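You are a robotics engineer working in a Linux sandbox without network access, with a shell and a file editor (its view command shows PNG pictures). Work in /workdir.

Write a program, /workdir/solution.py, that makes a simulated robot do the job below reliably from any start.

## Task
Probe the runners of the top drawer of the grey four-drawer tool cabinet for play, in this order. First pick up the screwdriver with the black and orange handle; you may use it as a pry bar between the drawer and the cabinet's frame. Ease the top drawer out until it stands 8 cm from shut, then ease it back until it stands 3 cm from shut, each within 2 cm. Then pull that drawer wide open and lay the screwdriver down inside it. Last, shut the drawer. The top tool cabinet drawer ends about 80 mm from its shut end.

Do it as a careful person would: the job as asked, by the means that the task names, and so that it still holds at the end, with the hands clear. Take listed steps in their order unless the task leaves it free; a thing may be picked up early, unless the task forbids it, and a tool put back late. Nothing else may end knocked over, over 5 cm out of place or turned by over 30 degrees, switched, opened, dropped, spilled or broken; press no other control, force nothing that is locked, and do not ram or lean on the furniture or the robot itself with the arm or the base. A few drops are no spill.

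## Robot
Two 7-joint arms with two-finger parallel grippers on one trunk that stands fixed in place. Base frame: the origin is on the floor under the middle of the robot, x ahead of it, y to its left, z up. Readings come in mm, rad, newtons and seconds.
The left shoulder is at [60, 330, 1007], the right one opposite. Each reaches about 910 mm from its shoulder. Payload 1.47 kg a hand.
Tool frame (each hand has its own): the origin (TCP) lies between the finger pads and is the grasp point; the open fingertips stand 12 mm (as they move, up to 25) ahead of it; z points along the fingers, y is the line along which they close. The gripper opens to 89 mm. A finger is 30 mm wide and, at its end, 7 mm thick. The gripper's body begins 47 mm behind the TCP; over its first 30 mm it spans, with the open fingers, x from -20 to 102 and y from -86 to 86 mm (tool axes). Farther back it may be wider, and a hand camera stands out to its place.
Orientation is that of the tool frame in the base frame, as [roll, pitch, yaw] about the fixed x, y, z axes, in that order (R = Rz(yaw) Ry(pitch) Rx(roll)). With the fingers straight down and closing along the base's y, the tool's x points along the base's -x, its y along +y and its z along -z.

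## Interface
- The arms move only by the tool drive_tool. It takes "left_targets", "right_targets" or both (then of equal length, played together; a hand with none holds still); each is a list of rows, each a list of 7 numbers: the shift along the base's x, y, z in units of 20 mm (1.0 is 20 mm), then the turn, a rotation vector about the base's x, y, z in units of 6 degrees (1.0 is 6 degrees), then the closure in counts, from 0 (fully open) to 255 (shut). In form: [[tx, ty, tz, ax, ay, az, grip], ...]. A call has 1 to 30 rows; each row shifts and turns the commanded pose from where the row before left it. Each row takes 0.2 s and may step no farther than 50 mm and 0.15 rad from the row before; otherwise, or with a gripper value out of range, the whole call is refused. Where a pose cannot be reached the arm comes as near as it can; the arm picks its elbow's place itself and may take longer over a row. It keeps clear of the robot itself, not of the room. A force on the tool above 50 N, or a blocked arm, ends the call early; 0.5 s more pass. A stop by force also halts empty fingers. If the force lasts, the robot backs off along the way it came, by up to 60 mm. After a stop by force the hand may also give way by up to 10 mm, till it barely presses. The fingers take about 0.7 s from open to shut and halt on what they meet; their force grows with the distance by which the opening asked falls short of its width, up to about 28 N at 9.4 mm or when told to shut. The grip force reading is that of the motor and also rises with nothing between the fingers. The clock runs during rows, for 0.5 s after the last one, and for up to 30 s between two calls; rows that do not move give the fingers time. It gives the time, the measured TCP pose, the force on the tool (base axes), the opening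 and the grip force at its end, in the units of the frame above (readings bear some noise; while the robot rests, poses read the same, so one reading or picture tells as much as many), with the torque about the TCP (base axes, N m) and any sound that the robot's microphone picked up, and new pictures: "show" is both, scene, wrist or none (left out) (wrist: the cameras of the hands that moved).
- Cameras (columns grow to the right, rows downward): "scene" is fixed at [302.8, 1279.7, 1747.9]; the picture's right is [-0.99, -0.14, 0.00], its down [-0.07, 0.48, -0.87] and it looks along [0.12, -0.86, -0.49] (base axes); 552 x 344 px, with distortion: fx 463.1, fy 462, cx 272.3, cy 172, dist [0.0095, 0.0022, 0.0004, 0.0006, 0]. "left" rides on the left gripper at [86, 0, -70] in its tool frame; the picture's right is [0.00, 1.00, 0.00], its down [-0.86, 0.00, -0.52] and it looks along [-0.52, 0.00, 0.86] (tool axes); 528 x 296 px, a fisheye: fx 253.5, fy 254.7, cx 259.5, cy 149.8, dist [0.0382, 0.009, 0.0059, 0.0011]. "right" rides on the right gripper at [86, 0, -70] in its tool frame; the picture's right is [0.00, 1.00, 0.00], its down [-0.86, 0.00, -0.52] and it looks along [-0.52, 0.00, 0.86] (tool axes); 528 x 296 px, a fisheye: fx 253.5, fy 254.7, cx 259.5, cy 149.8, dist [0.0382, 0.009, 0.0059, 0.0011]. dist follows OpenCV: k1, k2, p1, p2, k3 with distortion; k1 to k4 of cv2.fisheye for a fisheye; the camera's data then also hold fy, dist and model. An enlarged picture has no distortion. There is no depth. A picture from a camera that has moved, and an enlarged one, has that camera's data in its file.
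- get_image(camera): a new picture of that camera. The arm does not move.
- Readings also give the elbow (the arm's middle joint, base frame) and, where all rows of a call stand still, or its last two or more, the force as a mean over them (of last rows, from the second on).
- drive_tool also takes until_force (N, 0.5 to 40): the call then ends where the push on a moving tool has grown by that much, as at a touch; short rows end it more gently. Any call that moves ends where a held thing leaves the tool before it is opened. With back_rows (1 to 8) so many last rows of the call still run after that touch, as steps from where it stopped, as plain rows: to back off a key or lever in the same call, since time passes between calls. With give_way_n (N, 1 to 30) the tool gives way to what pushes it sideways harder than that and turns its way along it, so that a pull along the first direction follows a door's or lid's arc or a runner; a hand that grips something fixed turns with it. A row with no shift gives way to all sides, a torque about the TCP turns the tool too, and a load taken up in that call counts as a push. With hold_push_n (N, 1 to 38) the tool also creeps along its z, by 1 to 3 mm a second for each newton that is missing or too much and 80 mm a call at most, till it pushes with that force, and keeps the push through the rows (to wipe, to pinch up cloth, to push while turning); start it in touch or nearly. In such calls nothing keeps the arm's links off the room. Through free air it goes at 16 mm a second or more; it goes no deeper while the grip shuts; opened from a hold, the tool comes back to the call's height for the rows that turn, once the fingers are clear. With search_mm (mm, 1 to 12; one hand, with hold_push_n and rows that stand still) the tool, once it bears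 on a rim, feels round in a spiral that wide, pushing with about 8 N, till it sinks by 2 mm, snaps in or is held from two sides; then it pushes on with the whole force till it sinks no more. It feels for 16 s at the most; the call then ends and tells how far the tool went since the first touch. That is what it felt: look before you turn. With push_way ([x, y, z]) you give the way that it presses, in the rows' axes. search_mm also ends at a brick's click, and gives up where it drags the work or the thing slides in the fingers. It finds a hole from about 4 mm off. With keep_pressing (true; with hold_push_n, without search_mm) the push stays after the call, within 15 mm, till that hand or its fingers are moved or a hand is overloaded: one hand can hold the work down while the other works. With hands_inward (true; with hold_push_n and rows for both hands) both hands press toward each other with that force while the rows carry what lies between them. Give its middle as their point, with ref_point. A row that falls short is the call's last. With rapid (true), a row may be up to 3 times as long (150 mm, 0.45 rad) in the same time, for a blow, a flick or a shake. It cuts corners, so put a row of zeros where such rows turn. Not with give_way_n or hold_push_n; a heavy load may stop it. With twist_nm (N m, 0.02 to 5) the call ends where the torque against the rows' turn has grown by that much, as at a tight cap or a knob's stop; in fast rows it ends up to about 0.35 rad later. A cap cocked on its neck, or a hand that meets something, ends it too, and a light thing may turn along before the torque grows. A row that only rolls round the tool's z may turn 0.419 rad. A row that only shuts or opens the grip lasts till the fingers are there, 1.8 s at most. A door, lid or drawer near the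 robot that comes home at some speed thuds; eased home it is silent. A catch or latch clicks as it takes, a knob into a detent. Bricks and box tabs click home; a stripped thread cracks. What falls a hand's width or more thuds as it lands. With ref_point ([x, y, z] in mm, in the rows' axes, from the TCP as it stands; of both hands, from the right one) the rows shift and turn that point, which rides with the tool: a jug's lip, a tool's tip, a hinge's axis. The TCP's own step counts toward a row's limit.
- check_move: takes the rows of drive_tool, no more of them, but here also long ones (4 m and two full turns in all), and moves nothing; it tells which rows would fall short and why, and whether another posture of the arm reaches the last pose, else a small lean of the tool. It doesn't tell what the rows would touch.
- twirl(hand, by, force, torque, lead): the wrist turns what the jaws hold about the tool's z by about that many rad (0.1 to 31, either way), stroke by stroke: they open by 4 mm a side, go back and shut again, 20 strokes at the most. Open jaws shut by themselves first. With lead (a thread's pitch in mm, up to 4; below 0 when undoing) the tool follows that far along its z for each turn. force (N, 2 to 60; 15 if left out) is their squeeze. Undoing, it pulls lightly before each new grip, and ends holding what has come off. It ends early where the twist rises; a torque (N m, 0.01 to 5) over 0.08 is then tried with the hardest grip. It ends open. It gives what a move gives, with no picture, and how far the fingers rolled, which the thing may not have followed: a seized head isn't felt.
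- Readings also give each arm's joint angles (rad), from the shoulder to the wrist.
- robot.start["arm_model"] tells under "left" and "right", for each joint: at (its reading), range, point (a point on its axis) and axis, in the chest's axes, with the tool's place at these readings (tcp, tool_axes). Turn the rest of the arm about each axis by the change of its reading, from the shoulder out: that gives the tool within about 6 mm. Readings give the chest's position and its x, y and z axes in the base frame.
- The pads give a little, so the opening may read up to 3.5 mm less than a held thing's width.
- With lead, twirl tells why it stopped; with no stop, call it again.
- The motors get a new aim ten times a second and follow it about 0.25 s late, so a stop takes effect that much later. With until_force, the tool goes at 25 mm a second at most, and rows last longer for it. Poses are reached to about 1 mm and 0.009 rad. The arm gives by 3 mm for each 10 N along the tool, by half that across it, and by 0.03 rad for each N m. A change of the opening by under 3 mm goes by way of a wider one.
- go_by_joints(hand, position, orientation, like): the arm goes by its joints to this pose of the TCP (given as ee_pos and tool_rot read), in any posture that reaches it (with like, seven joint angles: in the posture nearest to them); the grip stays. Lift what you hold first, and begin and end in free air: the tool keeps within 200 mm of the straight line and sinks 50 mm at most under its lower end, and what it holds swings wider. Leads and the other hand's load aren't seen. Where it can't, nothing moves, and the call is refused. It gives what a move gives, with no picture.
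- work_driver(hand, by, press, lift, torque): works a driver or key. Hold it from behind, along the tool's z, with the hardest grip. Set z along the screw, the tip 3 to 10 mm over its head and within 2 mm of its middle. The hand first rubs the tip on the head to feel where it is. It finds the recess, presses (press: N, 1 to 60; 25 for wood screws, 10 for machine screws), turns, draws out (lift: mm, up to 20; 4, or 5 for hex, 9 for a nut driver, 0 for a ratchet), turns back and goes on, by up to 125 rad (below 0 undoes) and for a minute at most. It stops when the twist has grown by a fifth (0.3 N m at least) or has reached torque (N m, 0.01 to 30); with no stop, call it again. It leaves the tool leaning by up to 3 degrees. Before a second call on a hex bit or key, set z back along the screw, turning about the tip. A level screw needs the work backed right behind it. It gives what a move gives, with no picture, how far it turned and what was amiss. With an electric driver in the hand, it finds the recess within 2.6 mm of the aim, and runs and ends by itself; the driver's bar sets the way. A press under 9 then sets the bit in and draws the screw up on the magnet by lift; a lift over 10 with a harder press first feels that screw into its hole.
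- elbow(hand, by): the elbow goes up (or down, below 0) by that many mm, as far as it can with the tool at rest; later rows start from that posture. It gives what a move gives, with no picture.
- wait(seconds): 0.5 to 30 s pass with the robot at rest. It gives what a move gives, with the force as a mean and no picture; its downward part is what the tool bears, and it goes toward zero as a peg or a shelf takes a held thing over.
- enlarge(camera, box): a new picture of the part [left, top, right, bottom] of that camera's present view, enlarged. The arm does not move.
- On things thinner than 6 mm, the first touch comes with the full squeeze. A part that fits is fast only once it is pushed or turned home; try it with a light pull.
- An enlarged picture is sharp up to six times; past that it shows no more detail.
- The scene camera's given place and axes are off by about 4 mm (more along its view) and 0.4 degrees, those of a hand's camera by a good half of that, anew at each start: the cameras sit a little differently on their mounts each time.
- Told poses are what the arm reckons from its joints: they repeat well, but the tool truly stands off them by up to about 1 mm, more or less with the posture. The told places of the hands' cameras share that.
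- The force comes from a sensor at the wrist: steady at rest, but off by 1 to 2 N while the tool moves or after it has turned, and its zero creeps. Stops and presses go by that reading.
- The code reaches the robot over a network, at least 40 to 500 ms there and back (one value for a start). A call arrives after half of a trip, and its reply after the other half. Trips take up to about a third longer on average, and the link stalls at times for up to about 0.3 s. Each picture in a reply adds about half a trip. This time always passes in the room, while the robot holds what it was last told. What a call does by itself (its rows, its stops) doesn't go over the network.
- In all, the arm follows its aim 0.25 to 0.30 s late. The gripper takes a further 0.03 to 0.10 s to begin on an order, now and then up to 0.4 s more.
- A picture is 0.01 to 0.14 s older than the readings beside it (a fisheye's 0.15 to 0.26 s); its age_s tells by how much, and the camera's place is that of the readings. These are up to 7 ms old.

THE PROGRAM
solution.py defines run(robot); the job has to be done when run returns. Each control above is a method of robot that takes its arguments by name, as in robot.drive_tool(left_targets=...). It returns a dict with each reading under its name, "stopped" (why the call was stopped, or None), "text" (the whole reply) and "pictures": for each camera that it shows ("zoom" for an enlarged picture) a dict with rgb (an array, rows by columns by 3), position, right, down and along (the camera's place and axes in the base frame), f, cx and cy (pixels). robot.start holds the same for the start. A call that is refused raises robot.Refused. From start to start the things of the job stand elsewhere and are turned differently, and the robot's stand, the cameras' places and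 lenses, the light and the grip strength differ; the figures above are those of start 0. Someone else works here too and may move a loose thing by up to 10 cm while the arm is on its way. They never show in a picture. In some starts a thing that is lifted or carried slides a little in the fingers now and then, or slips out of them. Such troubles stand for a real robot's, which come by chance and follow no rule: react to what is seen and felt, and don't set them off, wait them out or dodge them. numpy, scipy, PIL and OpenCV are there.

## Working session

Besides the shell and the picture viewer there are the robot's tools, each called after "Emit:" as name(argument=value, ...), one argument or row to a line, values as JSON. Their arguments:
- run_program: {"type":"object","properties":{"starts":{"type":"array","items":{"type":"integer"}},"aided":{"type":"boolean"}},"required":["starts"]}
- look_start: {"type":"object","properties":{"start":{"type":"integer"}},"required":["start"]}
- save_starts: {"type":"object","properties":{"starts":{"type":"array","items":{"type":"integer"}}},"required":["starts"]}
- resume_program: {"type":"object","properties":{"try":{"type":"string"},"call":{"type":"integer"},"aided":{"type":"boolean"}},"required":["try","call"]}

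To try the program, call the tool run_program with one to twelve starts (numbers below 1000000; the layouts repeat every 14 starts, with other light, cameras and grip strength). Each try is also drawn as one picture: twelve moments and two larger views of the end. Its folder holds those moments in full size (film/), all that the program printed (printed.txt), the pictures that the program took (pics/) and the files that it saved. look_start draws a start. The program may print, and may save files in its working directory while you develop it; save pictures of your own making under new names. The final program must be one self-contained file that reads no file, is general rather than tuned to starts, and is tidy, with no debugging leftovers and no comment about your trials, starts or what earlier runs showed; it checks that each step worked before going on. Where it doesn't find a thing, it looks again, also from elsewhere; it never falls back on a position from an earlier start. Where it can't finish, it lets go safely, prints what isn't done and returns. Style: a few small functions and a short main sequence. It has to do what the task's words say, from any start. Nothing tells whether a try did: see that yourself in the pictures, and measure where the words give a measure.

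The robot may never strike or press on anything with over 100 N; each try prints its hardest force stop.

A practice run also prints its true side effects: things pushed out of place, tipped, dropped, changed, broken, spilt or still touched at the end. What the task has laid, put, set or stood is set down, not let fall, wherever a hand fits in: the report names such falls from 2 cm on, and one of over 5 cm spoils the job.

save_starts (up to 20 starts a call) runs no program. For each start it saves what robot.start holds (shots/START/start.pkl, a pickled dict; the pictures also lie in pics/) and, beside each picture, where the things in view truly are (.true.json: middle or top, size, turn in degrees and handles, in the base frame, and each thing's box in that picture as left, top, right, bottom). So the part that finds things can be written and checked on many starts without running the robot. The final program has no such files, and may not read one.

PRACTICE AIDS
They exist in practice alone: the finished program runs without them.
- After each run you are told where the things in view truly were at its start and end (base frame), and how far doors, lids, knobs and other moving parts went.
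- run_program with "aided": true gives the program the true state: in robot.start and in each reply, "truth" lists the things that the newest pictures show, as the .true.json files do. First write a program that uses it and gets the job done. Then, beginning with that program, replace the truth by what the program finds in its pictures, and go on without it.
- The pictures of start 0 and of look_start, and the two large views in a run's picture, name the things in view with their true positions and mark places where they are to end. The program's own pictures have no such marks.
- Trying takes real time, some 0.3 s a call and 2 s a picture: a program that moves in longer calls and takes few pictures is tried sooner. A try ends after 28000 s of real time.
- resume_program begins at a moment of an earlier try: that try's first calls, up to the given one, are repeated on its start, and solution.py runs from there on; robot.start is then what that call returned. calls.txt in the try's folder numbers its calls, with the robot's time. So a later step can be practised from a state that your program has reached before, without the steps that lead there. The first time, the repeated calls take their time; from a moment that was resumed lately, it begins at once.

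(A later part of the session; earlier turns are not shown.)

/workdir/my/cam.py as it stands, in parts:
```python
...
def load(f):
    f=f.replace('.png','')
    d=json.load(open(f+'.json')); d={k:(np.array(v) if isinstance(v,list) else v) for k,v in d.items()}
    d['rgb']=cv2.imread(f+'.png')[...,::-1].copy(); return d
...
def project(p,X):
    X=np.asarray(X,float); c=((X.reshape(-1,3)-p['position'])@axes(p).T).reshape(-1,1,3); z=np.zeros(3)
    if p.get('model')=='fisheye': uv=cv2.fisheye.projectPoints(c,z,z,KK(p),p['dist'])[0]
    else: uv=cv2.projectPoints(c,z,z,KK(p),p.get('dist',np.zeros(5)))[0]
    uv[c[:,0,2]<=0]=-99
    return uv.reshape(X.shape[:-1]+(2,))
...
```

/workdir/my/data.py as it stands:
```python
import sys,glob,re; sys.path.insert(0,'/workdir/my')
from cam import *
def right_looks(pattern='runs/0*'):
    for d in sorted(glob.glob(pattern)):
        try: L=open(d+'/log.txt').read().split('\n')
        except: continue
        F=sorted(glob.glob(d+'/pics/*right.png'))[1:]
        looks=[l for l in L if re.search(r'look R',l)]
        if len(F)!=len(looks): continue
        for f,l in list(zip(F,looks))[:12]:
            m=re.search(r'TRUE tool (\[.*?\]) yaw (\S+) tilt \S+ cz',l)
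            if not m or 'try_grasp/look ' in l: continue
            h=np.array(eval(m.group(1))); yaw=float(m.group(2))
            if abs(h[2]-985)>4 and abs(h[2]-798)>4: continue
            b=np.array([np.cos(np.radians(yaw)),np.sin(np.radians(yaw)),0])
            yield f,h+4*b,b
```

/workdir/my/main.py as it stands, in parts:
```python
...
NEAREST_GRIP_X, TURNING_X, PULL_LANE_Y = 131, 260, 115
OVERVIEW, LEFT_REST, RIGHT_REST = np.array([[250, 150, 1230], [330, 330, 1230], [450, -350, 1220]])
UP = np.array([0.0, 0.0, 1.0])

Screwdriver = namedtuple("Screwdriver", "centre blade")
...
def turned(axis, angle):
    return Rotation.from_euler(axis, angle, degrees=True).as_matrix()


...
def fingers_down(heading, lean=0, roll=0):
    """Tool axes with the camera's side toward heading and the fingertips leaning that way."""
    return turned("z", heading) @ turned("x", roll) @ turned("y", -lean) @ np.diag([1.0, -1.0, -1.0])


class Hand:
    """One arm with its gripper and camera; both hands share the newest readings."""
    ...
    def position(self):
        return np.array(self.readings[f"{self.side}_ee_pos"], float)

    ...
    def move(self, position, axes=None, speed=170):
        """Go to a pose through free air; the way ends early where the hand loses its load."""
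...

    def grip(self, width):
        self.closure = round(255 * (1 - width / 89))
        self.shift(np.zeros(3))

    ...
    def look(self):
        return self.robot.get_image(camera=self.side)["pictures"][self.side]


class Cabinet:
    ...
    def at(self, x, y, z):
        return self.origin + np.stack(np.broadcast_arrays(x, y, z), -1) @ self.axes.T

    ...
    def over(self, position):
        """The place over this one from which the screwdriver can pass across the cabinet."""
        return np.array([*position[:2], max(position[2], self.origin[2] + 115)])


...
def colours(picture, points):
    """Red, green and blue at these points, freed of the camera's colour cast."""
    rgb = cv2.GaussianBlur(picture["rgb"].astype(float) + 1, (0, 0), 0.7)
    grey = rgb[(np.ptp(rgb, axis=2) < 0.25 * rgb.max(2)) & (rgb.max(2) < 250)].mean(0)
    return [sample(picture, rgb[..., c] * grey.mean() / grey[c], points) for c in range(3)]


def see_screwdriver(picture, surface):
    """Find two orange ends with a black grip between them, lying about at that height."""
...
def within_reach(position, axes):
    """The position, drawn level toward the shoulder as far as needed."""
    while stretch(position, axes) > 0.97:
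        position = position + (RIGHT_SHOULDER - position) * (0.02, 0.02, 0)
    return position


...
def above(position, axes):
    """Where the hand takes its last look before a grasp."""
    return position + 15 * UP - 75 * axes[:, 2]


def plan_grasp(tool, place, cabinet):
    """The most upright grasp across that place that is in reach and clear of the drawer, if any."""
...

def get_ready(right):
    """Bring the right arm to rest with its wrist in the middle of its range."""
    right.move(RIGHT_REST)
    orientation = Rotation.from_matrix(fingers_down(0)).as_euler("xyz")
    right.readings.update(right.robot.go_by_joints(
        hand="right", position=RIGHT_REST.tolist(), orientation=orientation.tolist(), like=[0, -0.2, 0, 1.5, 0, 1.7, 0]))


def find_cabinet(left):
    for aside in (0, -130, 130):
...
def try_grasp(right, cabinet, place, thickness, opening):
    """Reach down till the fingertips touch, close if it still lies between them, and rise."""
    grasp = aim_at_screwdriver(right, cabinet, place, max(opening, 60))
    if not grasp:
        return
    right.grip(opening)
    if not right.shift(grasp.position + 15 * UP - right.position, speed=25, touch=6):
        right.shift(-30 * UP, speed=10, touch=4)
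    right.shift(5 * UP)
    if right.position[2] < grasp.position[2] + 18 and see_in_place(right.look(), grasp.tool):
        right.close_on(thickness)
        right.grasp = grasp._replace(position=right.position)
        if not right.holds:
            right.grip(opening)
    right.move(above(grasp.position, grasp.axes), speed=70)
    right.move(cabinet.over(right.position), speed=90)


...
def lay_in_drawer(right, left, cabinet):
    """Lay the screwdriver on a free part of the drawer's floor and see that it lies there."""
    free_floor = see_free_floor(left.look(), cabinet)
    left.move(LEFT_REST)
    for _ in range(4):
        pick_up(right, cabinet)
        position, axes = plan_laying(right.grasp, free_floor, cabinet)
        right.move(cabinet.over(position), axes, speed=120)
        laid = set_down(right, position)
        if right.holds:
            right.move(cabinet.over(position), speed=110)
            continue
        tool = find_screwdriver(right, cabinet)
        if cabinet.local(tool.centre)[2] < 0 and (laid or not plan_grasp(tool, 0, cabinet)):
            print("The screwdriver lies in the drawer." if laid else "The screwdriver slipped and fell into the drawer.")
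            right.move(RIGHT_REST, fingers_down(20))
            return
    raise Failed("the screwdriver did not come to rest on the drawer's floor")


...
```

```bash
cd /workdir && cp my/main.py my/main_v3.py && cat my/cam.py && cat > my/t6.py <<'E'
from data import *; import main, sys
from main import *
np.set_printoptions(precision=1,suppress=True)
n=bad=miss=0; E=[]
for f,c,b in right_looks():
    p=load(f); uv=project(p,np.array([c-55*b,c+55*b]))
    inview=not((uv<0).any() or (uv>[528,296]).any())
    t=see_screwdriver(p,970 if c[2]>900 else 783)
    d=norm(c-p['position'])
    if t is None:
        if inview: miss+=1; print('MISS',f,round(d))
        continue
    e=t.centre-c; a=np.degrees(np.arctan2(np.cross(b,t.blade)[2],b@t.blade)); n+=1
    E.append((e@b,e@np.cross(UP,b),e[2],a))
    if abs(a)>3 or norm(e)>7 or not inview: bad+=1; print('BAD' if inview else 'partial',f,round(d),np.array(E[-1]))
E=np.array(E); print(n,bad,miss,np.median(E,0),np.percentile(abs(E),90,axis=0))
E
python3 my/t6.py; ls runs | head -50
```

```text
import json,cv2,numpy as np
def load(f):
    f=f.replace('.png','')
    d=json.load(open(f+'.json')); d={k:(np.array(v) if isinstance(v,list) else v) for k,v in d.items()}
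    d['rgb']=cv2.imread(f+'.png')[...,::-1].copy(); return d
def axes(p): return np.array([p['right'],p['down'],p['along']])
def KK(p): return np.array([[p['f'],0,p['cx']],[0,p.get('fy',p['f']),p['cy']],[0,0,1.]])
def ray(p,uv):
    uv=np.array(uv,float).reshape(-1,1,2)
    if p.get('model')=='fisheye': n=cv2.fisheye.undistortPoints(uv,KK(p),p['dist'])
    else: n=cv2.undistortPoints(uv,KK(p),p.get('dist',np.zeros(5)))
    n=np.c_[n.reshape(-1,2),np.ones(len(uv))]@axes(p)
    return (n/np.linalg.norm(n,axis=1,keepdims=True)).squeeze()
def tri(*obs):
    A=np.zeros((3,3));b=np.zeros(3)
    for p,uv in obs:
        d=ray(p,uv);M=np.eye(3)-np.outer(d,d);A+=M;b+=M@p['position']
    return np.linalg.solve(A,b)
def onplane(p,uv,ax,v):
    d=ray(p,uv); return p['position']+d*(v-p['position'][ax])/d[ax]
def project(p,X):
    X=np.asarray(X,float); c=((X.reshape(-1,3)-p['position'])@axes(p).T).reshape(-1,1,3); z=np.zeros(3)
    if p.get('model')=='fisheye': uv=cv2.fisheye.projectPoints(c,z,z,KK(p),p['dist'])[0]
    else: uv=cv2.projectPoints(c,z,z,KK(p),p.get('dist',np.zeros(5)))[0]
    uv[c[:,0,2]<=0]=-99
    return uv.reshape(X.shape[:-1]+(2,))
def ortho(p,o,a,b,na,nb):
    g=np.array(o)+np.arange(na)[None,:,None]*np.array(a)+np.arange(nb)[:,None,None]*np.array(b)
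    return cv2.remap(p['rgb'],project(p,g).astype(np.float32),None,cv2.INTER_CUBIC)
BAD runs/011_start1/pics/018_right.png 193 [-5.3  4.6  1.  -0.3]
BAD runs/011_start13/pics/030_right.png 401 [-6.7 -0.3  1.  -3.3]
BAD runs/011_start2/pics/017_right.png 193 [-5.6  5.   1.  -0.2]
BAD runs/011_start3/pics/014_right.png 362 [ 1.5 -5.7  1.  -4.4]
BAD runs/011_start7/pics/014_right.png 372 [-7.   3.   1.  -2.4]
BAD runs/013_start17/pics/015_right.png 361 [ 0.4 -1.7  1.  -3.1]
BAD runs/013_start28/pics/016_right.png 371 [ -6.8   7.4   1.  172.9]
BAD runs/013_start28/pics/020_right.png 191 [ -4.    6.8   1.  175.8]
BAD runs/013_start28/pics/030_right.png 205 [ -6.1   9.6   1.  175.6]
BAD runs/013_start28/pics/034_right.png 190 [ -5.9   6.    1.  176.8]
BAD runs/013_start28/pics/043_right.png 190 [ -5.5   6.4   1.  176.9]
BAD runs/013_start28/pics/047_right.png 191 [ -5.8   6.4   1.  176. ]
BAD runs/013_start3/pics/015_right.png 363 [ 1.7 -6.2  1.  -4.3]
partial runs/013_start42/pics/039_right.png 380 [-2.2 -0.5  1.  -0.9]
partial runs/013_start42/pics/041_right.png 380 [-2.3 -0.6  1.  -0.6]
partial runs/013_start42/pics/044_right.png 380 [-2.2 -0.5  1.  -0.7]
79 16 0 [-2.4  0.1  1.  -0.6] [6.1 5.7 1.  3.5]
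002_start1
003_start11
004_start0
005_start0
006_start0
006_start1
006_start11
006_start12
006_start2
006_start3
006_start4
006_start5
006_start6
006_start7
006_start8
006_start9
009_start0
009_start11
010_start0
010_start11
011_start0
011_start1
011_start10
011_start13
011_start2
011_start3
011_start4
011_start5
011_start6
011_start7
011_start8
011_start9
012_start2
013_start13
013_start14
013_start17
013_start19
013_start23
013_start25
013_start26
013_start27
013_start28
013_start3
013_start41
013_start42
014_start0
014_start101
014_start19
014_start45
014_start46
```

```bash
cd /workdir && python3 - <<'E'
s=open('my/main.py').read()
s=s.replace('''OVERVIEW, LEFT_REST, RIGHT_REST = np.array([[250, 150, 1230], [330, 330, 1230], [450, -350, 1220]])
''','''LEFT_REST, RIGHT_REST = np.array([[350, 220, 1230], [450, -350, 1220]])
LEFT_POSTURE, RIGHT_POSTURE = [1.2, -0.5, -0.4, 1.7, -0.2, 1.9, -2.4], [0, -0.2, 0, 1.5, 0, 1.7, 0]
OVERVIEW, LEFT_ASIDE = np.array([[250, 150, 1230], [280, 620, 1230]])
''')
s=s.replace('''def get_ready(right):
    """Bring the right arm to rest with its wrist in the middle of its range."""
    right.move(RIGHT_REST)
    orientation = Rotation.from_matrix(fingers_down(0)).as_euler("xyz")
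    right.readings.update(right.robot.go_by_joints(
        hand="right", position=RIGHT_REST.tolist(), orientation=orientation.tolist(), like=[0, -0.2, 0, 1.5, 0, 1.7, 0]))


''','')
s=s.replace('''    def grip(self, width):
''','''    def take_posture(self, position, axes, joints):
        """Go to a pose with the joints near these angles, from where they have room to turn."""
        self.move(position)
        self.readings.update(self.robot.go_by_joints(
            hand=self.side, position=position.tolist(), like=joints,
            orientation=Rotation.from_matrix(axes).as_euler("xyz").tolist()))

    def grip(self, width):
''')
s=s.replace('''        get_ready(right)
''','''        right.take_posture(RIGHT_REST, fingers_down(0), RIGHT_POSTURE)
        left.take_posture(LEFT_REST, fingers_down(180), LEFT_POSTURE)
''')
s=s.replace('''    left.move(LEFT_REST)
''','''    left.move(LEFT_ASIDE, fingers_down(230))
''')
s=s.replace("grasp.position[2] + 18 and","grasp.position[2] + 24 and")
open('my/main.py','w').write(s)
E
cat > my/collect.py <<'E'

def run(robot):
    readings = dict(robot.start)
    left, right = Hand(robot, "left", readings), Hand(robot, "right", readings)
    right.take_posture(RIGHT_REST, fingers_down(0), RIGHT_POSTURE)
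    left.take_posture(LEFT_REST, fingers_down(180), LEFT_POSTURE)
    cabinet = find_cabinet(left)
    def true():
        for th in robot.get_image(camera="scene")["truth"]:
            if 'screwdriver' in th['name']:
                b = turned("z", th['yaw'])[:, 0]
                return Screwdriver(np.array(th['handles'][0]) + 4 * b, b)
    right.look()
    axes = fingers_down(15, 31)
    for lo in [(170, -230), (270, -280)]:
        right.move(within_reach(cabinet.at(*lo, 280), axes), axes); right.look()
    tool = true()
    right.grip(60)
    for place in (0, -60, 60):
        g = plan_grasp(tool, place, cabinet)
        if g:
            right.move(cabinet.over(above(g.position, g.axes)), g.axes); right.look()
E
cat my/main.py my/collect.py my/debug.py > solution.py; cat runs/014_start19/printed.txt | head -30; grep -n "go_by\|move(" -r runs/014_start19/*.py 2>/dev/null | tail
```

```text
right 5.7 [-1.9 -1.1  0.6  1.8  0.7  2.2  2.1] [ 161.  113. 1184.] [-0.1 -0.2  0.   1.5  0.   1.8 -0.1] []
left 11.6 [ 1.1 -0.5 -0.5  1.6 -0.2  1.9 -2.5] [  42.  427. 1288.] [-0.1 -0.2  0.   1.5  0.   1.8 -0.1] []
over 13.0 [ 1.1 -0.6 -0.2  1.8 -0.1  1.9 -2.2] [  22.  439. 1281.] [-0.1 -0.2  0.   1.5  0.   1.8 -0.1] []
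park 16.4 [ 0.9 -0.8 -0.8  1.4 -0.7  2.2 -2.5] [ -23.  511. 1229.] [-0.1 -0.2  0.   1.5  0.   1.8 -0.1] []
level 21.7 [ 1.3 -0.9  0.4  3.  -1.3  1.4 -2.7] [  -8.  521. 1225.] [-0.1 -0.2  0.   1.5  0.   1.8 -0.1] []
460:            right.move(within_reach(cabinet.at(np.clip(x, 140, 220), max(y, -230), z), right.axes), speed=90)
466:        right.move(position + 45 * UP, speed=90)
478:    left.move(LEFT_REST)
482:        right.move(cabinet.over(position), axes, speed=120)
485:            right.move(cabinet.over(position), speed=110)
490:            right.move(RIGHT_REST, fingers_down(20))
532:        readings.update(robot.go_by_joints(hand="left", position=[350, 220, 1230], orientation=orientation.tolist(), like=[1.2, -0.5, -0.4, 1.7, -0.2, 1.9, -2.4])); show('left')
533:        left.move(OVERVIEW, fingers_down(180)); show('over')
534:        left.move(np.array([280, 620, 1230]), fingers_down(230)); show('park')
535:        left.move(np.array([260, 115, 1092]), np.array([[0, 0, 1], [1, 0, 0], [0, 1, 0]])); show('level')
```

Emit:
run_program(
  starts=[105,106,107,108,109,110,111,112,113,114,115,116],
  aided=true,
)

```text
start 105: the program ran to its end; ended at 32 s after 23 calls; force stops 0; side effects: none; picture: runs/015_start105/film.png
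truly, at the start (base frame, mm): cross screwdriver middle [586.0, -75.0, 985.0], turned 77.0 degrees; top tool cabinet drawer middle [628.0, 200.0, 840.0], slid to 0.0 (shut 0.0, open 375.0)
truly, at the end (base frame, mm): cross screwdriver middle [586.0, -75.0, 985.0], turned 77.0 degrees; top tool cabinet drawer middle [628.0, 200.0, 840.0], slid to 0.0 (shut 0.0, open 375.0); flat carton blank middle [730.0, 208.0, 997.0], turned -91.0 degrees; flat carton blank middle [730.0, 204.0, 985.0], turned -90.0 degrees; flat carton blank middle [730.0, 200.0, 973.0], turned -89.0 degrees; flat carton blank middle [733.0, 206.0, 991.0], turned -88.0 degrees; flat carton blank middle [733.0, 202.0, 979.0], turned -92.0 degrees
truly, parts that move: top tool cabinet drawer slides from 0 (shut) to 375 (open) mm: 0 at the start, 0 to 0 on the way, 0 at the end

start 106: the program ran to its end; ended at 32 s after 23 calls; force stops 0; side effects: none; picture: runs/015_start106/film.png
truly, at the start (base frame, mm): cross screwdriver middle [745.0, -170.0, 985.0], turned 6.0 degrees; top tool cabinet drawer middle [628.0, 150.0, 840.0], slid to 0.0 (shut 0.0, open 375.0)
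truly, at the end (base frame, mm): cross screwdriver middle [745.0, -170.0, 985.0], turned 6.0 degrees; top tool cabinet drawer middle [628.0, 150.0, 840.0], slid to 0.0 (shut 0.0, open 375.0); flat carton blank middle [730.0, 150.0, 973.0], turned -89.0 degrees; flat carton blank middle [733.0, 152.0, 979.0], turned -92.0 degrees; flat carton blank middle [730.0, 154.0, 985.0], turned -90.0 degrees; flat carton blank middle [733.0, 156.0, 991.0], turned -88.0 degrees; flat carton blank middle [730.0, 158.0, 997.0], turned -91.0 degrees
truly, parts that move: top tool cabinet drawer slides from 0 (shut) to 375 (open) mm: 0 at the start, 0 to 0 on the way, 0 at the end

start 107: the program ran to its end; ended at 26 s after 23 calls; force stops 0; side effects: none; picture: runs/015_start107/film.png
truly, at the start (base frame, mm): cross screwdriver middle [688.0, -205.0, 985.0], turned 172.0 degrees; top tool cabinet drawer middle [628.0, 100.0, 840.0], slid to 0.0 (shut 0.0, open 375.0)
truly, at the end (base frame, mm): cross screwdriver middle [688.0, -205.0, 985.0], turned 172.0 degrees; top tool cabinet drawer middle [628.0, 100.0, 840.0], slid to 0.0 (shut 0.0, open 375.0); flat carton blank middle [730.0, 104.0, 985.0], turned -90.0 degrees; flat carton blank middle [730.0, 108.0, 997.0], turned -91.0 degrees; flat carton blank middle [730.0, 100.0, 973.0], turned -89.0 degrees; flat carton blank middle [733.0, 106.0, 991.0], turned -88.0 degrees; flat carton blank middle [733.0, 102.0, 979.0], turned -92.0 degrees
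truly, parts that move: top tool cabinet drawer slides from 0 (shut) to 375 (open) mm: 0 at the start, 0 to 0 on the way, 0 at the end

start 108: the program ran to its end; ended at 28 s after 23 calls; force stops 0; side effects: none; picture: runs/015_start108/film.png
truly, at the start (base frame, mm): cross screwdriver middle [793.0, -223.0, 985.0], turned 4.0 degrees; top tool cabinet drawer middle [628.0, 100.0, 840.0], slid to 0.0 (shut 0.0, open 375.0)
truly, at the end (base frame, mm): cross screwdriver middle [793.0, -223.0, 985.0], turned 4.0 degrees; top tool cabinet drawer middle [628.0, 100.0, 840.0], slid to 0.0 (shut 0.0, open 375.0); flat carton blank middle [733.0, 102.0, 979.0], turned -92.0 degrees; flat carton blank middle [730.0, 100.0, 973.0], turned -89.0 degrees; flat carton blank middle [730.0, 104.0, 985.0], turned -90.0 degrees; flat carton blank middle [733.0, 106.0, 991.0], turned -88.0 degrees; flat carton blank middle [730.0, 108.0, 997.0], turned -91.0 degrees
truly, parts that move: top tool cabinet drawer slides from 0 (shut) to 375 (open) mm: 0 at the start, 0 to 0 on the way, 0 at the end

start 109: the program ran to its end; ended at 32 s after 23 calls; force stops 0; side effects: none; picture: runs/015_start109/film.png
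truly, at the start (base frame, mm): cross screwdriver middle [654.0, -172.0, 985.0], turned -15.0 degrees; top tool cabinet drawer middle [678.0, 100.0, 840.0], slid to 0.0 (shut 0.0, open 375.0)
truly, at the end (base frame, mm): cross screwdriver middle [654.0, -172.0, 985.0], turned -15.0 degrees; top tool cabinet drawer middle [678.0, 100.0, 840.0], slid to 0.0 (shut 0.0, open 375.0); flat carton blank middle [780.0, 108.0, 997.0], turned -91.0 degrees; flat carton blank middle [780.0, 104.0, 985.0], turned -90.0 degrees; flat carton blank middle [780.0, 100.0, 973.0], turned -89.0 degrees; flat carton blank middle [783.0, 106.0, 991.0], turned -88.0 degrees; flat carton blank middle [783.0, 102.0, 979.0], turned -92.0 degrees
truly, parts that move: top tool cabinet drawer slides from 0 (shut) to 375 (open) mm: 0 at the start, 0 to 0 on the way, 0 at the end

start 110: the program ran to its end; ended at 28 s after 23 calls; force stops 0; side effects: none; picture: runs/015_start110/film.png
truly, at the start (base frame, mm): cross screwdriver middle [695.0, -242.0, 985.0], turned -113.0 degrees; top tool cabinet drawer middle [678.0, 100.0, 840.0], slid to 0.0 (shut 0.0, open 375.0)
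truly, at the end (base frame, mm): cross screwdriver middle [695.0, -242.0, 985.0], turned -113.0 degrees; top tool cabinet drawer middle [678.0, 100.0, 840.0], slid to 0.0 (shut 0.0, open 375.0); flat carton blank middle [780.0, 100.0, 973.0], turned -89.0 degrees; flat carton blank middle [780.0, 104.0, 985.0], turned -90.0 degrees; flat carton blank middle [783.0, 102.0, 979.0], turned -92.0 degrees; flat carton blank middle [780.0, 108.0, 997.0], turned -91.0 degrees; flat carton blank middle [783.0, 106.0, 991.0], turned -88.0 degrees
truly, parts that move: top tool cabinet drawer slides from 0 (shut) to 375 (open) mm: 0 at the start, 0 to 0 on the way, 0 at the end

start 111: the program ran to its end; ended at 35 s after 23 calls; force stops 0; side effects: none; picture: runs/015_start111/film.png
truly, at the start (base frame, mm): cross screwdriver middle [756.0, -140.0, 985.0], turned 178.0 degrees; top tool cabinet drawer middle [628.0, 150.0, 840.0], slid to 0.0 (shut 0.0, open 375.0)
truly, at the end (base frame, mm): cross screwdriver middle [756.0, -140.0, 985.0], turned 178.0 degrees; top tool cabinet drawer middle [628.0, 150.0, 840.0], slid to 0.0 (shut 0.0, open 375.0); flat carton blank middle [730.0, 154.0, 985.0], turned -90.0 degrees; flat carton blank middle [733.0, 152.0, 979.0], turned -92.0 degrees; flat carton blank middle [730.0, 150.0, 973.0], turned -89.0 degrees; flat carton blank middle [733.0, 156.0, 991.0], turned -88.0 degrees; flat carton blank middle [730.0, 158.0, 997.0], turned -91.0 degrees
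truly, parts that move: top tool cabinet drawer slides from 0 (shut) to 375 (open) mm: 0 at the start, 0 to 0 on the way, 0 at the end

start 112: the program ran to its end; ended at 29 s after 23 calls; force stops 0; side effects: none; picture: runs/015_start112/film.png
truly, at the start (base frame, mm): cross screwdriver middle [773.0, -82.0, 985.0], turned -164.0 degrees; top tool cabinet drawer middle [628.0, 200.0, 840.0], slid to 0.0 (shut 0.0, open 375.0)
truly, at the end (base frame, mm): cross screwdriver middle [773.0, -82.0, 985.0], turned -164.0 degrees; top tool cabinet drawer middle [628.0, 200.0, 840.0], slid to 0.0 (shut 0.0, open 375.0); flat carton blank middle [733.0, 202.0, 979.0], turned -92.0 degrees; flat carton blank middle [730.0, 204.0, 985.0], turned -90.0 degrees; flat carton blank middle [730.0, 200.0, 973.0], turned -89.0 degrees; flat carton blank middle [733.0, 206.0, 991.0], turned -88.0 degrees; flat carton blank middle [730.0, 208.0, 997.0], turned -91.0 degrees
truly, parts that move: top tool cabinet drawer slides from 0 (shut) to 375 (open) mm: 0 at the start, 0 to 0 on the way, 0 at the end

start 113: the program ran to its end; ended at 35 s after 23 calls; force stops 0; side effects: none; picture: runs/015_start113/film.png
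truly, at the start (base frame, mm): cross screwdriver middle [753.0, -155.0, 985.0], turned -34.0 degrees; top tool cabinet drawer middle [628.0, 100.0, 840.0], slid to 0.0 (shut 0.0, open 375.0)
truly, at the end (base frame, mm): cross screwdriver middle [753.0, -155.0, 985.0], turned -34.0 degrees; top tool cabinet drawer middle [628.0, 100.0, 840.0], slid to 0.0 (shut 0.0, open 375.0); flat carton blank middle [730.0, 108.0, 997.0], turned -91.0 degrees; flat carton blank middle [733.0, 106.0, 991.0], turned -88.0 degrees; flat carton blank middle [730.0, 104.0, 985.0], turned -90.0 degrees; flat carton blank middle [733.0, 102.0, 979.0], turned -92.0 degrees; flat carton blank middle [730.0, 100.0, 973.0], turned -89.0 degrees
truly, parts that move: top tool cabinet drawer slides from 0 (shut) to 375 (open) mm: 0 at the start, 0 to 0 on the way, 0 at the end

start 114: the program ran to its end; ended at 26 s after 23 calls; force stops 0; side effects: none; picture: runs/015_start114/film.png
truly, at the start (base frame, mm): cross screwdriver middle [788.0, -91.0, 985.0], turned -4.0 degrees; top tool cabinet drawer middle [628.0, 150.0, 840.0], slid to 0.0 (shut 0.0, open 375.0)
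truly, at the end (base frame, mm): cross screwdriver middle [788.0, -91.0, 985.0], turned -4.0 degrees; top tool cabinet drawer middle [628.0, 150.0, 840.0], slid to 0.0 (shut 0.0, open 375.0); flat carton blank middle [733.0, 156.0, 991.0], turned -88.0 degrees; flat carton blank middle [730.0, 158.0, 997.0], turned -91.0 degrees; flat carton blank middle [730.0, 154.0, 985.0], turned -90.0 degrees; flat carton blank middle [733.0, 152.0, 979.0], turned -92.0 degrees; flat carton blank middle [730.0, 150.0, 973.0], turned -89.0 degrees
truly, parts that move: top tool cabinet drawer slides from 0 (shut) to 375 (open) mm: 0 at the start, 0 to 0 on the way, 0 at the end

start 115: the program ran to its end; ended at 36 s after 23 calls; force stops 0; side effects: none; picture: runs/015_start115/film.png
truly, at the start (base frame, mm): cross screwdriver middle [558.0, 54.0, 985.0], turned 81.0 degrees; top tool cabinet drawer middle [628.0, 200.0, 840.0], slid to 0.0 (shut 0.0, open 375.0)
truly, at the end (base frame, mm): cross screwdriver middle [558.0, 54.0, 985.0], turned 81.0 degrees; top tool cabinet drawer middle [628.0, 200.0, 840.0], slid to 0.0 (shut 0.0, open 375.0); flat carton blank middle [730.0, 208.0, 997.0], turned -91.0 degrees; flat carton blank middle [730.0, 204.0, 985.0], turned -90.0 degrees; flat carton blank middle [733.0, 206.0, 991.0], turned -88.0 degrees; flat carton blank middle [730.0, 200.0, 973.0], turned -89.0 degrees; flat carton blank middle [733.0, 202.0, 979.0], turned -92.0 degrees
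truly, parts that move: top tool cabinet drawer slides from 0 (shut) to 375 (open) mm: 0 at the start, 0 to 0 on the way, 0 at the end

start 116: the program ran to its end; ended at 28 s after 23 calls; force stops 0; side effects: none; picture: runs/015_start116/film.png
truly, at the start (base frame, mm): cross screwdriver middle [628.0, -90.0, 985.0], turned 160.0 degrees; top tool cabinet drawer middle [678.0, 150.0, 840.0], slid to 0.0 (shut 0.0, open 375.0)
truly, at the end (base frame, mm): cross screwdriver middle [628.0, -90.0, 985.0], turned 160.0 degrees; top tool cabinet drawer middle [678.0, 150.0, 840.0], slid to 0.0 (shut 0.0, open 375.0); flat carton blank middle [780.0, 158.0, 997.0], turned -91.0 degrees; flat carton blank middle [780.0, 154.0, 985.0], turned -90.0 degrees; flat carton blank middle [780.0, 150.0, 973.0], turned -89.0 degrees; flat carton blank middle [783.0, 156.0, 991.0], turned -88.0 degrees; flat carton blank middle [783.0, 152.0, 979.0], turned -92.0 degrees
truly, parts that move: top tool cabinet drawer slides from 0 (shut) to 375 (open) mm: 0 at the start, 0 to 0 on the way, 0 at the end
```

Emit:
run_program(
  starts=[117,118,119,120,121,122,123,124,125,126,127,128],
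  aided=true,
)

```text
start 117: the program ran to its end; ended at 31 s after 23 calls; force stops 0; side effects: none; picture: runs/016_start117/film.png
truly, at the start (base frame, mm): cross screwdriver middle [753.0, -88.0, 985.0], turned -13.0 degrees; top tool cabinet drawer middle [628.0, 200.0, 840.0], slid to 0.0 (shut 0.0, open 375.0)
truly, at the end (base frame, mm): cross screwdriver middle [753.0, -88.0, 985.0], turned -13.0 degrees; top tool cabinet drawer middle [628.0, 200.0, 840.0], slid to 0.0 (shut 0.0, open 375.0); flat carton blank middle [730.0, 204.0, 985.0], turned -90.0 degrees; flat carton blank middle [733.0, 202.0, 979.0], turned -92.0 degrees; flat carton blank middle [733.0, 206.0, 991.0], turned -88.0 degrees; flat carton blank middle [730.0, 200.0, 973.0], turned -89.0 degrees; flat carton blank middle [730.0, 208.0, 997.0], turned -91.0 degrees
truly, parts that move: top tool cabinet drawer slides from 0 (shut) to 375 (open) mm: 0 at the start, 0 to 0 on the way, 0 at the end

start 118: the program ran to its end; ended at 30 s after 23 calls; force stops 0; side effects: none; picture: runs/016_start118/film.png
truly, at the start (base frame, mm): cross screwdriver middle [603.0, -171.0, 985.0], turned 71.0 degrees; top tool cabinet drawer middle [628.0, 100.0, 840.0], slid to 0.0 (shut 0.0, open 375.0)
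truly, at the end (base frame, mm): cross screwdriver middle [603.0, -171.0, 985.0], turned 71.0 degrees; top tool cabinet drawer middle [628.0, 100.0, 840.0], slid to 0.0 (shut 0.0, open 375.0); flat carton blank middle [730.0, 108.0, 997.0], turned -91.0 degrees; flat carton blank middle [730.0, 104.0, 985.0], turned -90.0 degrees; flat carton blank middle [730.0, 100.0, 973.0], turned -89.0 degrees; flat carton blank middle [733.0, 106.0, 991.0], turned -88.0 degrees; flat carton blank middle [733.0, 102.0, 979.0], turned -92.0 degrees
truly, parts that move: top tool cabinet drawer slides from 0 (shut) to 375 (open) mm: 0 at the start, 0 to 0 on the way, 0 at the end

start 119: the program ran to its end; ended at 32 s after 23 calls; force stops 0; side effects: none; picture: runs/016_start119/film.png
truly, at the start (base frame, mm): cross screwdriver middle [586.0, -75.0, 985.0], turned 77.0 degrees; top tool cabinet drawer middle [628.0, 200.0, 840.0], slid to 0.0 (shut 0.0, open 375.0)
truly, at the end (base frame, mm): cross screwdriver middle [586.0, -75.0, 985.0], turned 77.0 degrees; top tool cabinet drawer middle [628.0, 200.0, 840.0], slid to 0.0 (shut 0.0, open 375.0); flat carton blank middle [730.0, 208.0, 997.0], turned -91.0 degrees; flat carton blank middle [730.0, 204.0, 985.0], turned -90.0 degrees; flat carton blank middle [730.0, 200.0, 973.0], turned -89.0 degrees; flat carton blank middle [733.0, 206.0, 991.0], turned -88.0 degrees; flat carton blank middle [733.0, 202.0, 979.0], turned -92.0 degrees
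truly, parts that move: top tool cabinet drawer slides from 0 (shut) to 375 (open) mm: 0 at the start, 0 to 0 on the way, 0 at the end

start 120: the program ran to its end; ended at 27 s after 23 calls; force stops 0; side effects: none; picture: runs/016_start120/film.png
truly, at the start (base frame, mm): cross screwdriver middle [745.0, -170.0, 985.0], turned 6.0 degrees; top tool cabinet drawer middle [628.0, 150.0, 840.0], slid to 0.0 (shut 0.0, open 375.0)
truly, at the end (base frame, mm): cross screwdriver middle [745.0, -170.0, 985.0], turned 6.0 degrees; top tool cabinet drawer middle [628.0, 150.0, 840.0], slid to 0.0 (shut 0.0, open 375.0); flat carton blank middle [730.0, 150.0, 973.0], turned -89.0 degrees; flat carton blank middle [733.0, 152.0, 979.0], turned -92.0 degrees; flat carton blank middle [730.0, 154.0, 985.0], turned -90.0 degrees; flat carton blank middle [733.0, 156.0, 991.0], turned -88.0 degrees; flat carton blank middle [730.0, 158.0, 997.0], turned -91.0 degrees
truly, parts that move: top tool cabinet drawer slides from 0 (shut) to 375 (open) mm: 0 at the start, 0 to 0 on the way, 0 at the end

start 121: the program ran to its end; ended at 32 s after 23 calls; force stops 0; side effects: none; picture: runs/016_start121/film.png
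truly, at the start (base frame, mm): cross screwdriver middle [688.0, -205.0, 985.0], turned 172.0 degrees; top tool cabinet drawer middle [628.0, 100.0, 840.0], slid to 0.0 (shut 0.0, open 375.0)
truly, at the end (base frame, mm): cross screwdriver middle [688.0, -205.0, 985.0], turned 172.0 degrees; top tool cabinet drawer middle [628.0, 100.0, 840.0], slid to 0.0 (shut 0.0, open 375.0); flat carton blank middle [730.0, 104.0, 985.0], turned -90.0 degrees; flat carton blank middle [730.0, 108.0, 997.0], turned -91.0 degrees; flat carton blank middle [730.0, 100.0, 973.0], turned -89.0 degrees; flat carton blank middle [733.0, 106.0, 991.0], turned -88.0 degrees; flat carton blank middle [733.0, 102.0, 979.0], turned -92.0 degrees
truly, parts that move: top tool cabinet drawer slides from 0 (shut) to 375 (open) mm: 0 at the start, 0 to 0 on the way, 0 at the end

start 122: the program ran to its end; ended at 27 s after 23 calls; force stops 0; side effects: none; picture: runs/016_start122/film.png
truly, at the start (base frame, mm): cross screwdriver middle [793.0, -223.0, 985.0], turned 4.0 degrees; top tool cabinet drawer middle [628.0, 100.0, 840.0], slid to 0.0 (shut 0.0, open 375.0)
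truly, at the end (base frame, mm): cross screwdriver middle [793.0, -223.0, 985.0], turned 4.0 degrees; top tool cabinet drawer middle [628.0, 100.0, 840.0], slid to 0.0 (shut 0.0, open 375.0); flat carton blank middle [733.0, 102.0, 979.0], turned -92.0 degrees; flat carton blank middle [730.0, 100.0, 973.0], turned -89.0 degrees; flat carton blank middle [730.0, 104.0, 985.0], turned -90.0 degrees; flat carton blank middle [733.0, 106.0, 991.0], turned -88.0 degrees; flat carton blank middle [730.0, 108.0, 997.0], turned -91.0 degrees
truly, parts that move: top tool cabinet drawer slides from 0 (shut) to 375 (open) mm: 0 at the start, 0 to 0 on the way, 0 at the end

start 123: the program ran to its end; ended at 29 s after 23 calls; force stops 0; side effects: none; picture: runs/016_start123/film.png
truly, at the start (base frame, mm): cross screwdriver middle [654.0, -172.0, 985.0], turned -15.0 degrees; top tool cabinet drawer middle [678.0, 100.0, 840.0], slid to 0.0 (shut 0.0, open 375.0)
truly, at the end (base frame, mm): cross screwdriver middle [654.0, -172.0, 985.0], turned -15.0 degrees; top tool cabinet drawer middle [678.0, 100.0, 840.0], slid to 0.0 (shut 0.0, open 375.0); flat carton blank middle [780.0, 108.0, 997.0], turned -91.0 degrees; flat carton blank middle [780.0, 104.0, 985.0], turned -90.0 degrees; flat carton blank middle [780.0, 100.0, 973.0], turned -89.0 degrees; flat carton blank middle [783.0, 106.0, 991.0], turned -88.0 degrees; flat carton blank middle [783.0, 102.0, 979.0], turned -92.0 degrees
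truly, parts that move: top tool cabinet drawer slides from 0 (shut) to 375 (open) mm: 0 at the start, 0 to 0 on the way, 0 at the end

start 124: the program ran to its end; ended at 34 s after 23 calls; force stops 0; side effects: none; picture: runs/016_start124/film.png
truly, at the start (base frame, mm): cross screwdriver middle [695.0, -242.0, 985.0], turned -113.0 degrees; top tool cabinet drawer middle [678.0, 100.0, 840.0], slid to 0.0 (shut 0.0, open 375.0)
truly, at the end (base frame, mm): cross screwdriver middle [695.0, -242.0, 985.0], turned -113.0 degrees; top tool cabinet drawer middle [678.0, 100.0, 840.0], slid to 0.0 (shut 0.0, open 375.0); flat carton blank middle [780.0, 100.0, 973.0], turned -89.0 degrees; flat carton blank middle [780.0, 104.0, 985.0], turned -90.0 degrees; flat carton blank middle [783.0, 102.0, 979.0], turned -92.0 degrees; flat carton blank middle [780.0, 108.0, 997.0], turned -91.0 degrees; flat carton blank middle [783.0, 106.0, 991.0], turned -88.0 degrees
truly, parts that move: top tool cabinet drawer slides from 0 (shut) to 375 (open) mm: 0 at the start, 0 to 0 on the way, 0 at the end

start 125: the program ran to its end; ended at 37 s after 23 calls; force stops 0; side effects: none; picture: runs/016_start125/film.png
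truly, at the start (base frame, mm): cross screwdriver middle [756.0, -140.0, 985.0], turned 178.0 degrees; top tool cabinet drawer middle [628.0, 150.0, 840.0], slid to 0.0 (shut 0.0, open 375.0)
truly, at the end (base frame, mm): cross screwdriver middle [756.0, -140.0, 985.0], turned 178.0 degrees; top tool cabinet drawer middle [628.0, 150.0, 840.0], slid to 0.0 (shut 0.0, open 375.0); flat carton blank middle [730.0, 154.0, 985.0], turned -90.0 degrees; flat carton blank middle [733.0, 152.0, 979.0], turned -92.0 degrees; flat carton blank middle [733.0, 156.0, 991.0], turned -88.0 degrees; flat carton blank middle [730.0, 150.0, 973.0], turned -89.0 degrees; flat carton blank middle [730.0, 158.0, 997.0], turned -91.0 degrees
truly, parts that move: top tool cabinet drawer slides from 0 (shut) to 375 (open) mm: 0 at the start, 0 to 0 on the way, 0 at the end

start 126: the program ran to its end; ended at 28 s after 23 calls; force stops 0; side effects: none; picture: runs/016_start126/film.png
truly, at the start (base frame, mm): cross screwdriver middle [773.0, -82.0, 985.0], turned -164.0 degrees; top tool cabinet drawer middle [628.0, 200.0, 840.0], slid to 0.0 (shut 0.0, open 375.0)
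truly, at the end (base frame, mm): cross screwdriver middle [773.0, -82.0, 985.0], turned -164.0 degrees; top tool cabinet drawer middle [628.0, 200.0, 840.0], slid to 0.0 (shut 0.0, open 375.0); flat carton blank middle [733.0, 202.0, 979.0], turned -92.0 degrees; flat carton blank middle [730.0, 200.0, 973.0], turned -89.0 degrees; flat carton blank middle [730.0, 204.0, 985.0], turned -90.0 degrees; flat carton blank middle [733.0, 206.0, 991.0], turned -88.0 degrees; flat carton blank middle [730.0, 208.0, 997.0], turned -91.0 degrees
truly, parts that move: top tool cabinet drawer slides from 0 (shut) to 375 (open) mm: 0 at the start, 0 to 0 on the way, 0 at the end

start 127: the program ran to its end; ended at 32 s after 23 calls; force stops 0; side effects: none; picture: runs/016_start127/film.png
truly, at the start (base frame, mm): cross screwdriver middle [753.0, -155.0, 985.0], turned -34.0 degrees; top tool cabinet drawer middle [628.0, 100.0, 840.0], slid to 0.0 (shut 0.0, open 375.0)
truly, at the end (base frame, mm): cross screwdriver middle [753.0, -155.0, 985.0], turned -34.0 degrees; top tool cabinet drawer middle [628.0, 100.0, 840.0], slid to 0.0 (shut 0.0, open 375.0); flat carton blank middle [730.0, 108.0, 997.0], turned -91.0 degrees; flat carton blank middle [733.0, 106.0, 991.0], turned -88.0 degrees; flat carton blank middle [730.0, 104.0, 985.0], turned -90.0 degrees; flat carton blank middle [733.0, 102.0, 979.0], turned -92.0 degrees; flat carton blank middle [730.0, 100.0, 973.0], turned -89.0 degrees
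truly, parts that move: top tool cabinet drawer slides from 0 (shut) to 375 (open) mm: 0 at the start, 0 to 0 on the way, 0 at the end

start 128: the program ran to its end; ended at 30 s after 23 calls; force stops 0; side effects: none; picture: runs/016_start128/film.png
truly, at the start (base frame, mm): cross screwdriver middle [788.0, -91.0, 985.0], turned -4.0 degrees; top tool cabinet drawer middle [628.0, 150.0, 840.0], slid to 0.0 (shut 0.0, open 375.0)
truly, at the end (base frame, mm): cross screwdriver middle [788.0, -91.0, 985.0], turned -4.0 degrees; top tool cabinet drawer middle [628.0, 150.0, 840.0], slid to 0.0 (shut 0.0, open 375.0); flat carton blank middle [733.0, 156.0, 991.0], turned -88.0 degrees; flat carton blank middle [730.0, 158.0, 997.0], turned -91.0 degrees; flat carton blank middle [730.0, 154.0, 985.0], turned -90.0 degrees; flat carton blank middle [733.0, 152.0, 979.0], turned -92.0 degrees; flat carton blank middle [730.0, 150.0, 973.0], turned -89.0 degrees
truly, parts that move: top tool cabinet drawer slides from 0 (shut) to 375 (open) mm: 0 at the start, 0 to 0 on the way, 0 at the end
```

```bash
cd /workdir && python3 my/t6.py | grep -v partial | tail -60; grep -h "see_cabinet" runs/01[56]_*/log.txt
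```

```text
BAD runs/011_start1/pics/018_right.png 193 [-5.3  4.6  1.  -0.3]
BAD runs/011_start13/pics/030_right.png 401 [-6.7 -0.3  1.  -3.3]
BAD runs/011_start2/pics/017_right.png 193 [-5.6  5.   1.  -0.2]
BAD runs/011_start3/pics/014_right.png 362 [ 1.5 -5.7  1.  -4.4]
BAD runs/011_start7/pics/014_right.png 372 [-7.   3.   1.  -2.4]
BAD runs/013_start17/pics/015_right.png 361 [ 0.4 -1.7  1.  -3.1]
BAD runs/013_start28/pics/016_right.png 371 [ -6.8   7.4   1.  172.9]
BAD runs/013_start28/pics/020_right.png 191 [ -4.    6.8   1.  175.8]
BAD runs/013_start28/pics/030_right.png 205 [ -6.1   9.6   1.  175.6]
BAD runs/013_start28/pics/034_right.png 190 [ -5.9   6.    1.  176.8]
BAD runs/013_start28/pics/043_right.png 190 [ -5.5   6.4   1.  176.9]
BAD runs/013_start28/pics/047_right.png 191 [ -5.8   6.4   1.  176. ]
BAD runs/013_start3/pics/015_right.png 363 [ 1.7 -6.2  1.  -4.3]
BAD runs/015_start105/pics/018_right.png 379 [-1.7 -8.3  1.  -5.4]
BAD runs/015_start105/pics/027_right.png 226 [  -5.7   -2.6    1.  -178.6]
BAD runs/015_start112/pics/016_right.png 377 [-7.7 -0.1  1.  -1.4]
BAD runs/015_start112/pics/022_right.png 194 [ -7.2   3.9   1.  174.9]
BAD runs/015_start115/pics/017_right.png 365 [-0.8 -6.3  1.  -4.2]
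MISS runs/015_start115/pics/019_right.png 398
BAD runs/016_start118/pics/022_right.png 193 [-6.4 -3.7  1.  -2.5]
MISS runs/016_start118/pics/027_right.png 225
BAD runs/016_start119/pics/018_right.png 378 [-2.  -3.3  1.  -6.2]
BAD runs/016_start119/pics/022_right.png 193 [-7.7 -0.2  1.  -2.2]
BAD runs/016_start119/pics/027_right.png 225 [-8.8  0.2  1.  -0.6]
BAD runs/016_start123/pics/022_right.png 194 [-7.   0.5  1.   0.7]
BAD runs/016_start123/pics/027_right.png 223 [  -8.1   -5.2    1.  -172.5]
BAD runs/016_start128/pics/018_right.png 339 [  -2.3   -4.6    1.  -174.3]
185 43 2 [-2.2 -0.1  1.  -0.6] [6.4 4.5 1.  2.8]
   = see_cabinet (array([472. , 199.4, 940. ]), -0.19999999999999996, 0.7050477092604557)
   = see_cabinet (array([477. , 148.2, 935. ]), 0.20000000000000018, 0.7767564842645358)
   = see_cabinet (array([477. , 100.2, 939. ]), 0.0, 0.6923131432818419)
   = see_cabinet (array([474. , 105.2, 942. ]), 0.0, 0.6007583893580613)
   = see_cabinet (array([525. , 101.4, 940. ]), 0.0, 0.7947842866606757)
   = see_cabinet (array([534. ,  95.3, 937. ]), 0.0, 0.7099721248084198)
   = see_cabinet (array([475. , 155.9, 940. ]), -0.19999999999999996, 0.7556949315732114)
   = see_cabinet (array([470. , 207.9, 942. ]), 0.0, 0.7394568621706172)
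   = see_cabinet (array([478., 101., 938.]), 0.0, 0.7331944769998883)
   = see_cabinet (array([478. , 151.7, 933. ]), 0.4, 0.7146689037463987)
   = see_cabinet (array([472. , 203.2, 942. ]), 0.0, 0.7418854116313437)
   = see_cabinet (array([525. , 152.2, 940. ]), 0.0, 0.8119218004166785)
   = see_cabinet (array([477. , 204.7, 938. ]), -0.19999999999999996, 0.7275072765707521)
   = see_cabinet (array([479. ,  98.5, 934. ]), 0.0, 0.7020750460566086)
   = see_cabinet (array([474. , 203.5, 937. ]), -0.19999999999999996, 0.7752037122660846)
   = see_cabinet (array([474. , 147.9, 939. ]), 0.20000000000000018, 0.7119282024495345)
   = see_cabinet (array([476. , 105.3, 938. ]), -0.3999999999999999, 0.7248798952451359)
   = see_cabinet (array([473. , 106.7, 940. ]), -0.19999999999999996, 0.745218790172248)
   = see_cabinet (array([523. ,  96.2, 939. ]), 0.0, 0.7231910798989034)
   = see_cabinet (array([527. , 100.2, 940. ]), 0.20000000000000018, 0.7416203148453503)
   = see_cabinet (array([476. , 159.9, 941. ]), -0.5999999999999999, 0.7197895948046596)
   = see_cabinet (array([483. , 203.8, 938. ]), -0.19999999999999996, 0.7017407964264505)
   = see_cabinet (array([477. , 103.9, 941. ]), 0.20000000000000018, 0.6980335930111846)
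   = see_cabinet (array([475. , 156.6, 937. ]), 0.0, 0.7523859912231307)
```

```bash
cd /workdir && cat > my/t7.py <<'E'
from data import *; from main import *
want=['013_start28/pics/020','013_start3/pics/015','015_start105/pics/018','015_start105/pics/027','015_start112/pics/022','015_start115/pics/019','016_start118/pics/027','016_start119/pics/018','016_start123/pics/027','016_start128/pics/018','011_start13/pics/030','011_start1/pics/018']
T=[]
for f,c,b in right_looks():
    if not any(w in f for w in want): continue
    p=load(f)
    s,t=np.arange(-70,170.),np.arange(-35,35.)
    pts=c+s[None,:,None]*b+t[:,None,None]*np.cross(UP,b)
    r,g,bl=colours(p,pts); o=(r-1.6*g+.6*bl)/(r+40)*(g-bl>.15*(r-bl)); ch=(r-bl)/(r+40)
    im=np.dstack([r,g,bl]).clip(0,255).astype(np.uint8)
    G=lambda a:np.dstack([(a/a.max()*255).clip(0,255).astype(np.uint8)]*3)
    T.append(np.hstack([im,G(o),G(ch),G(r-bl)])); print(f,round(o.max(),2),round(ch.max(),2))
cv2.imwrite('my/m.png',cv2.resize(np.vstack(T)[...,::-1],None,fx=1.5,fy=1.5))
E
python3 my/t7.py
```

```text
runs/011_start1/pics/018_right.png 0.34 0.56
runs/011_start13/pics/030_right.png 0.28 0.57
runs/013_start28/pics/020_right.png 0.33 0.59
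runs/013_start3/pics/015_right.png 0.32 0.58
runs/015_start105/pics/018_right.png 0.28 0.57
runs/015_start105/pics/027_right.png 0.38 0.59
runs/015_start112/pics/022_right.png 0.34 0.63
runs/015_start115/pics/019_right.png 0.28 0.59
runs/016_start118/pics/027_right.png 0.36 0.62
runs/016_start119/pics/018_right.png 0.27 0.57
runs/016_start123/pics/027_right.png 0.35 0.56
runs/016_start128/pics/018_right.png 0.33 0.54
```

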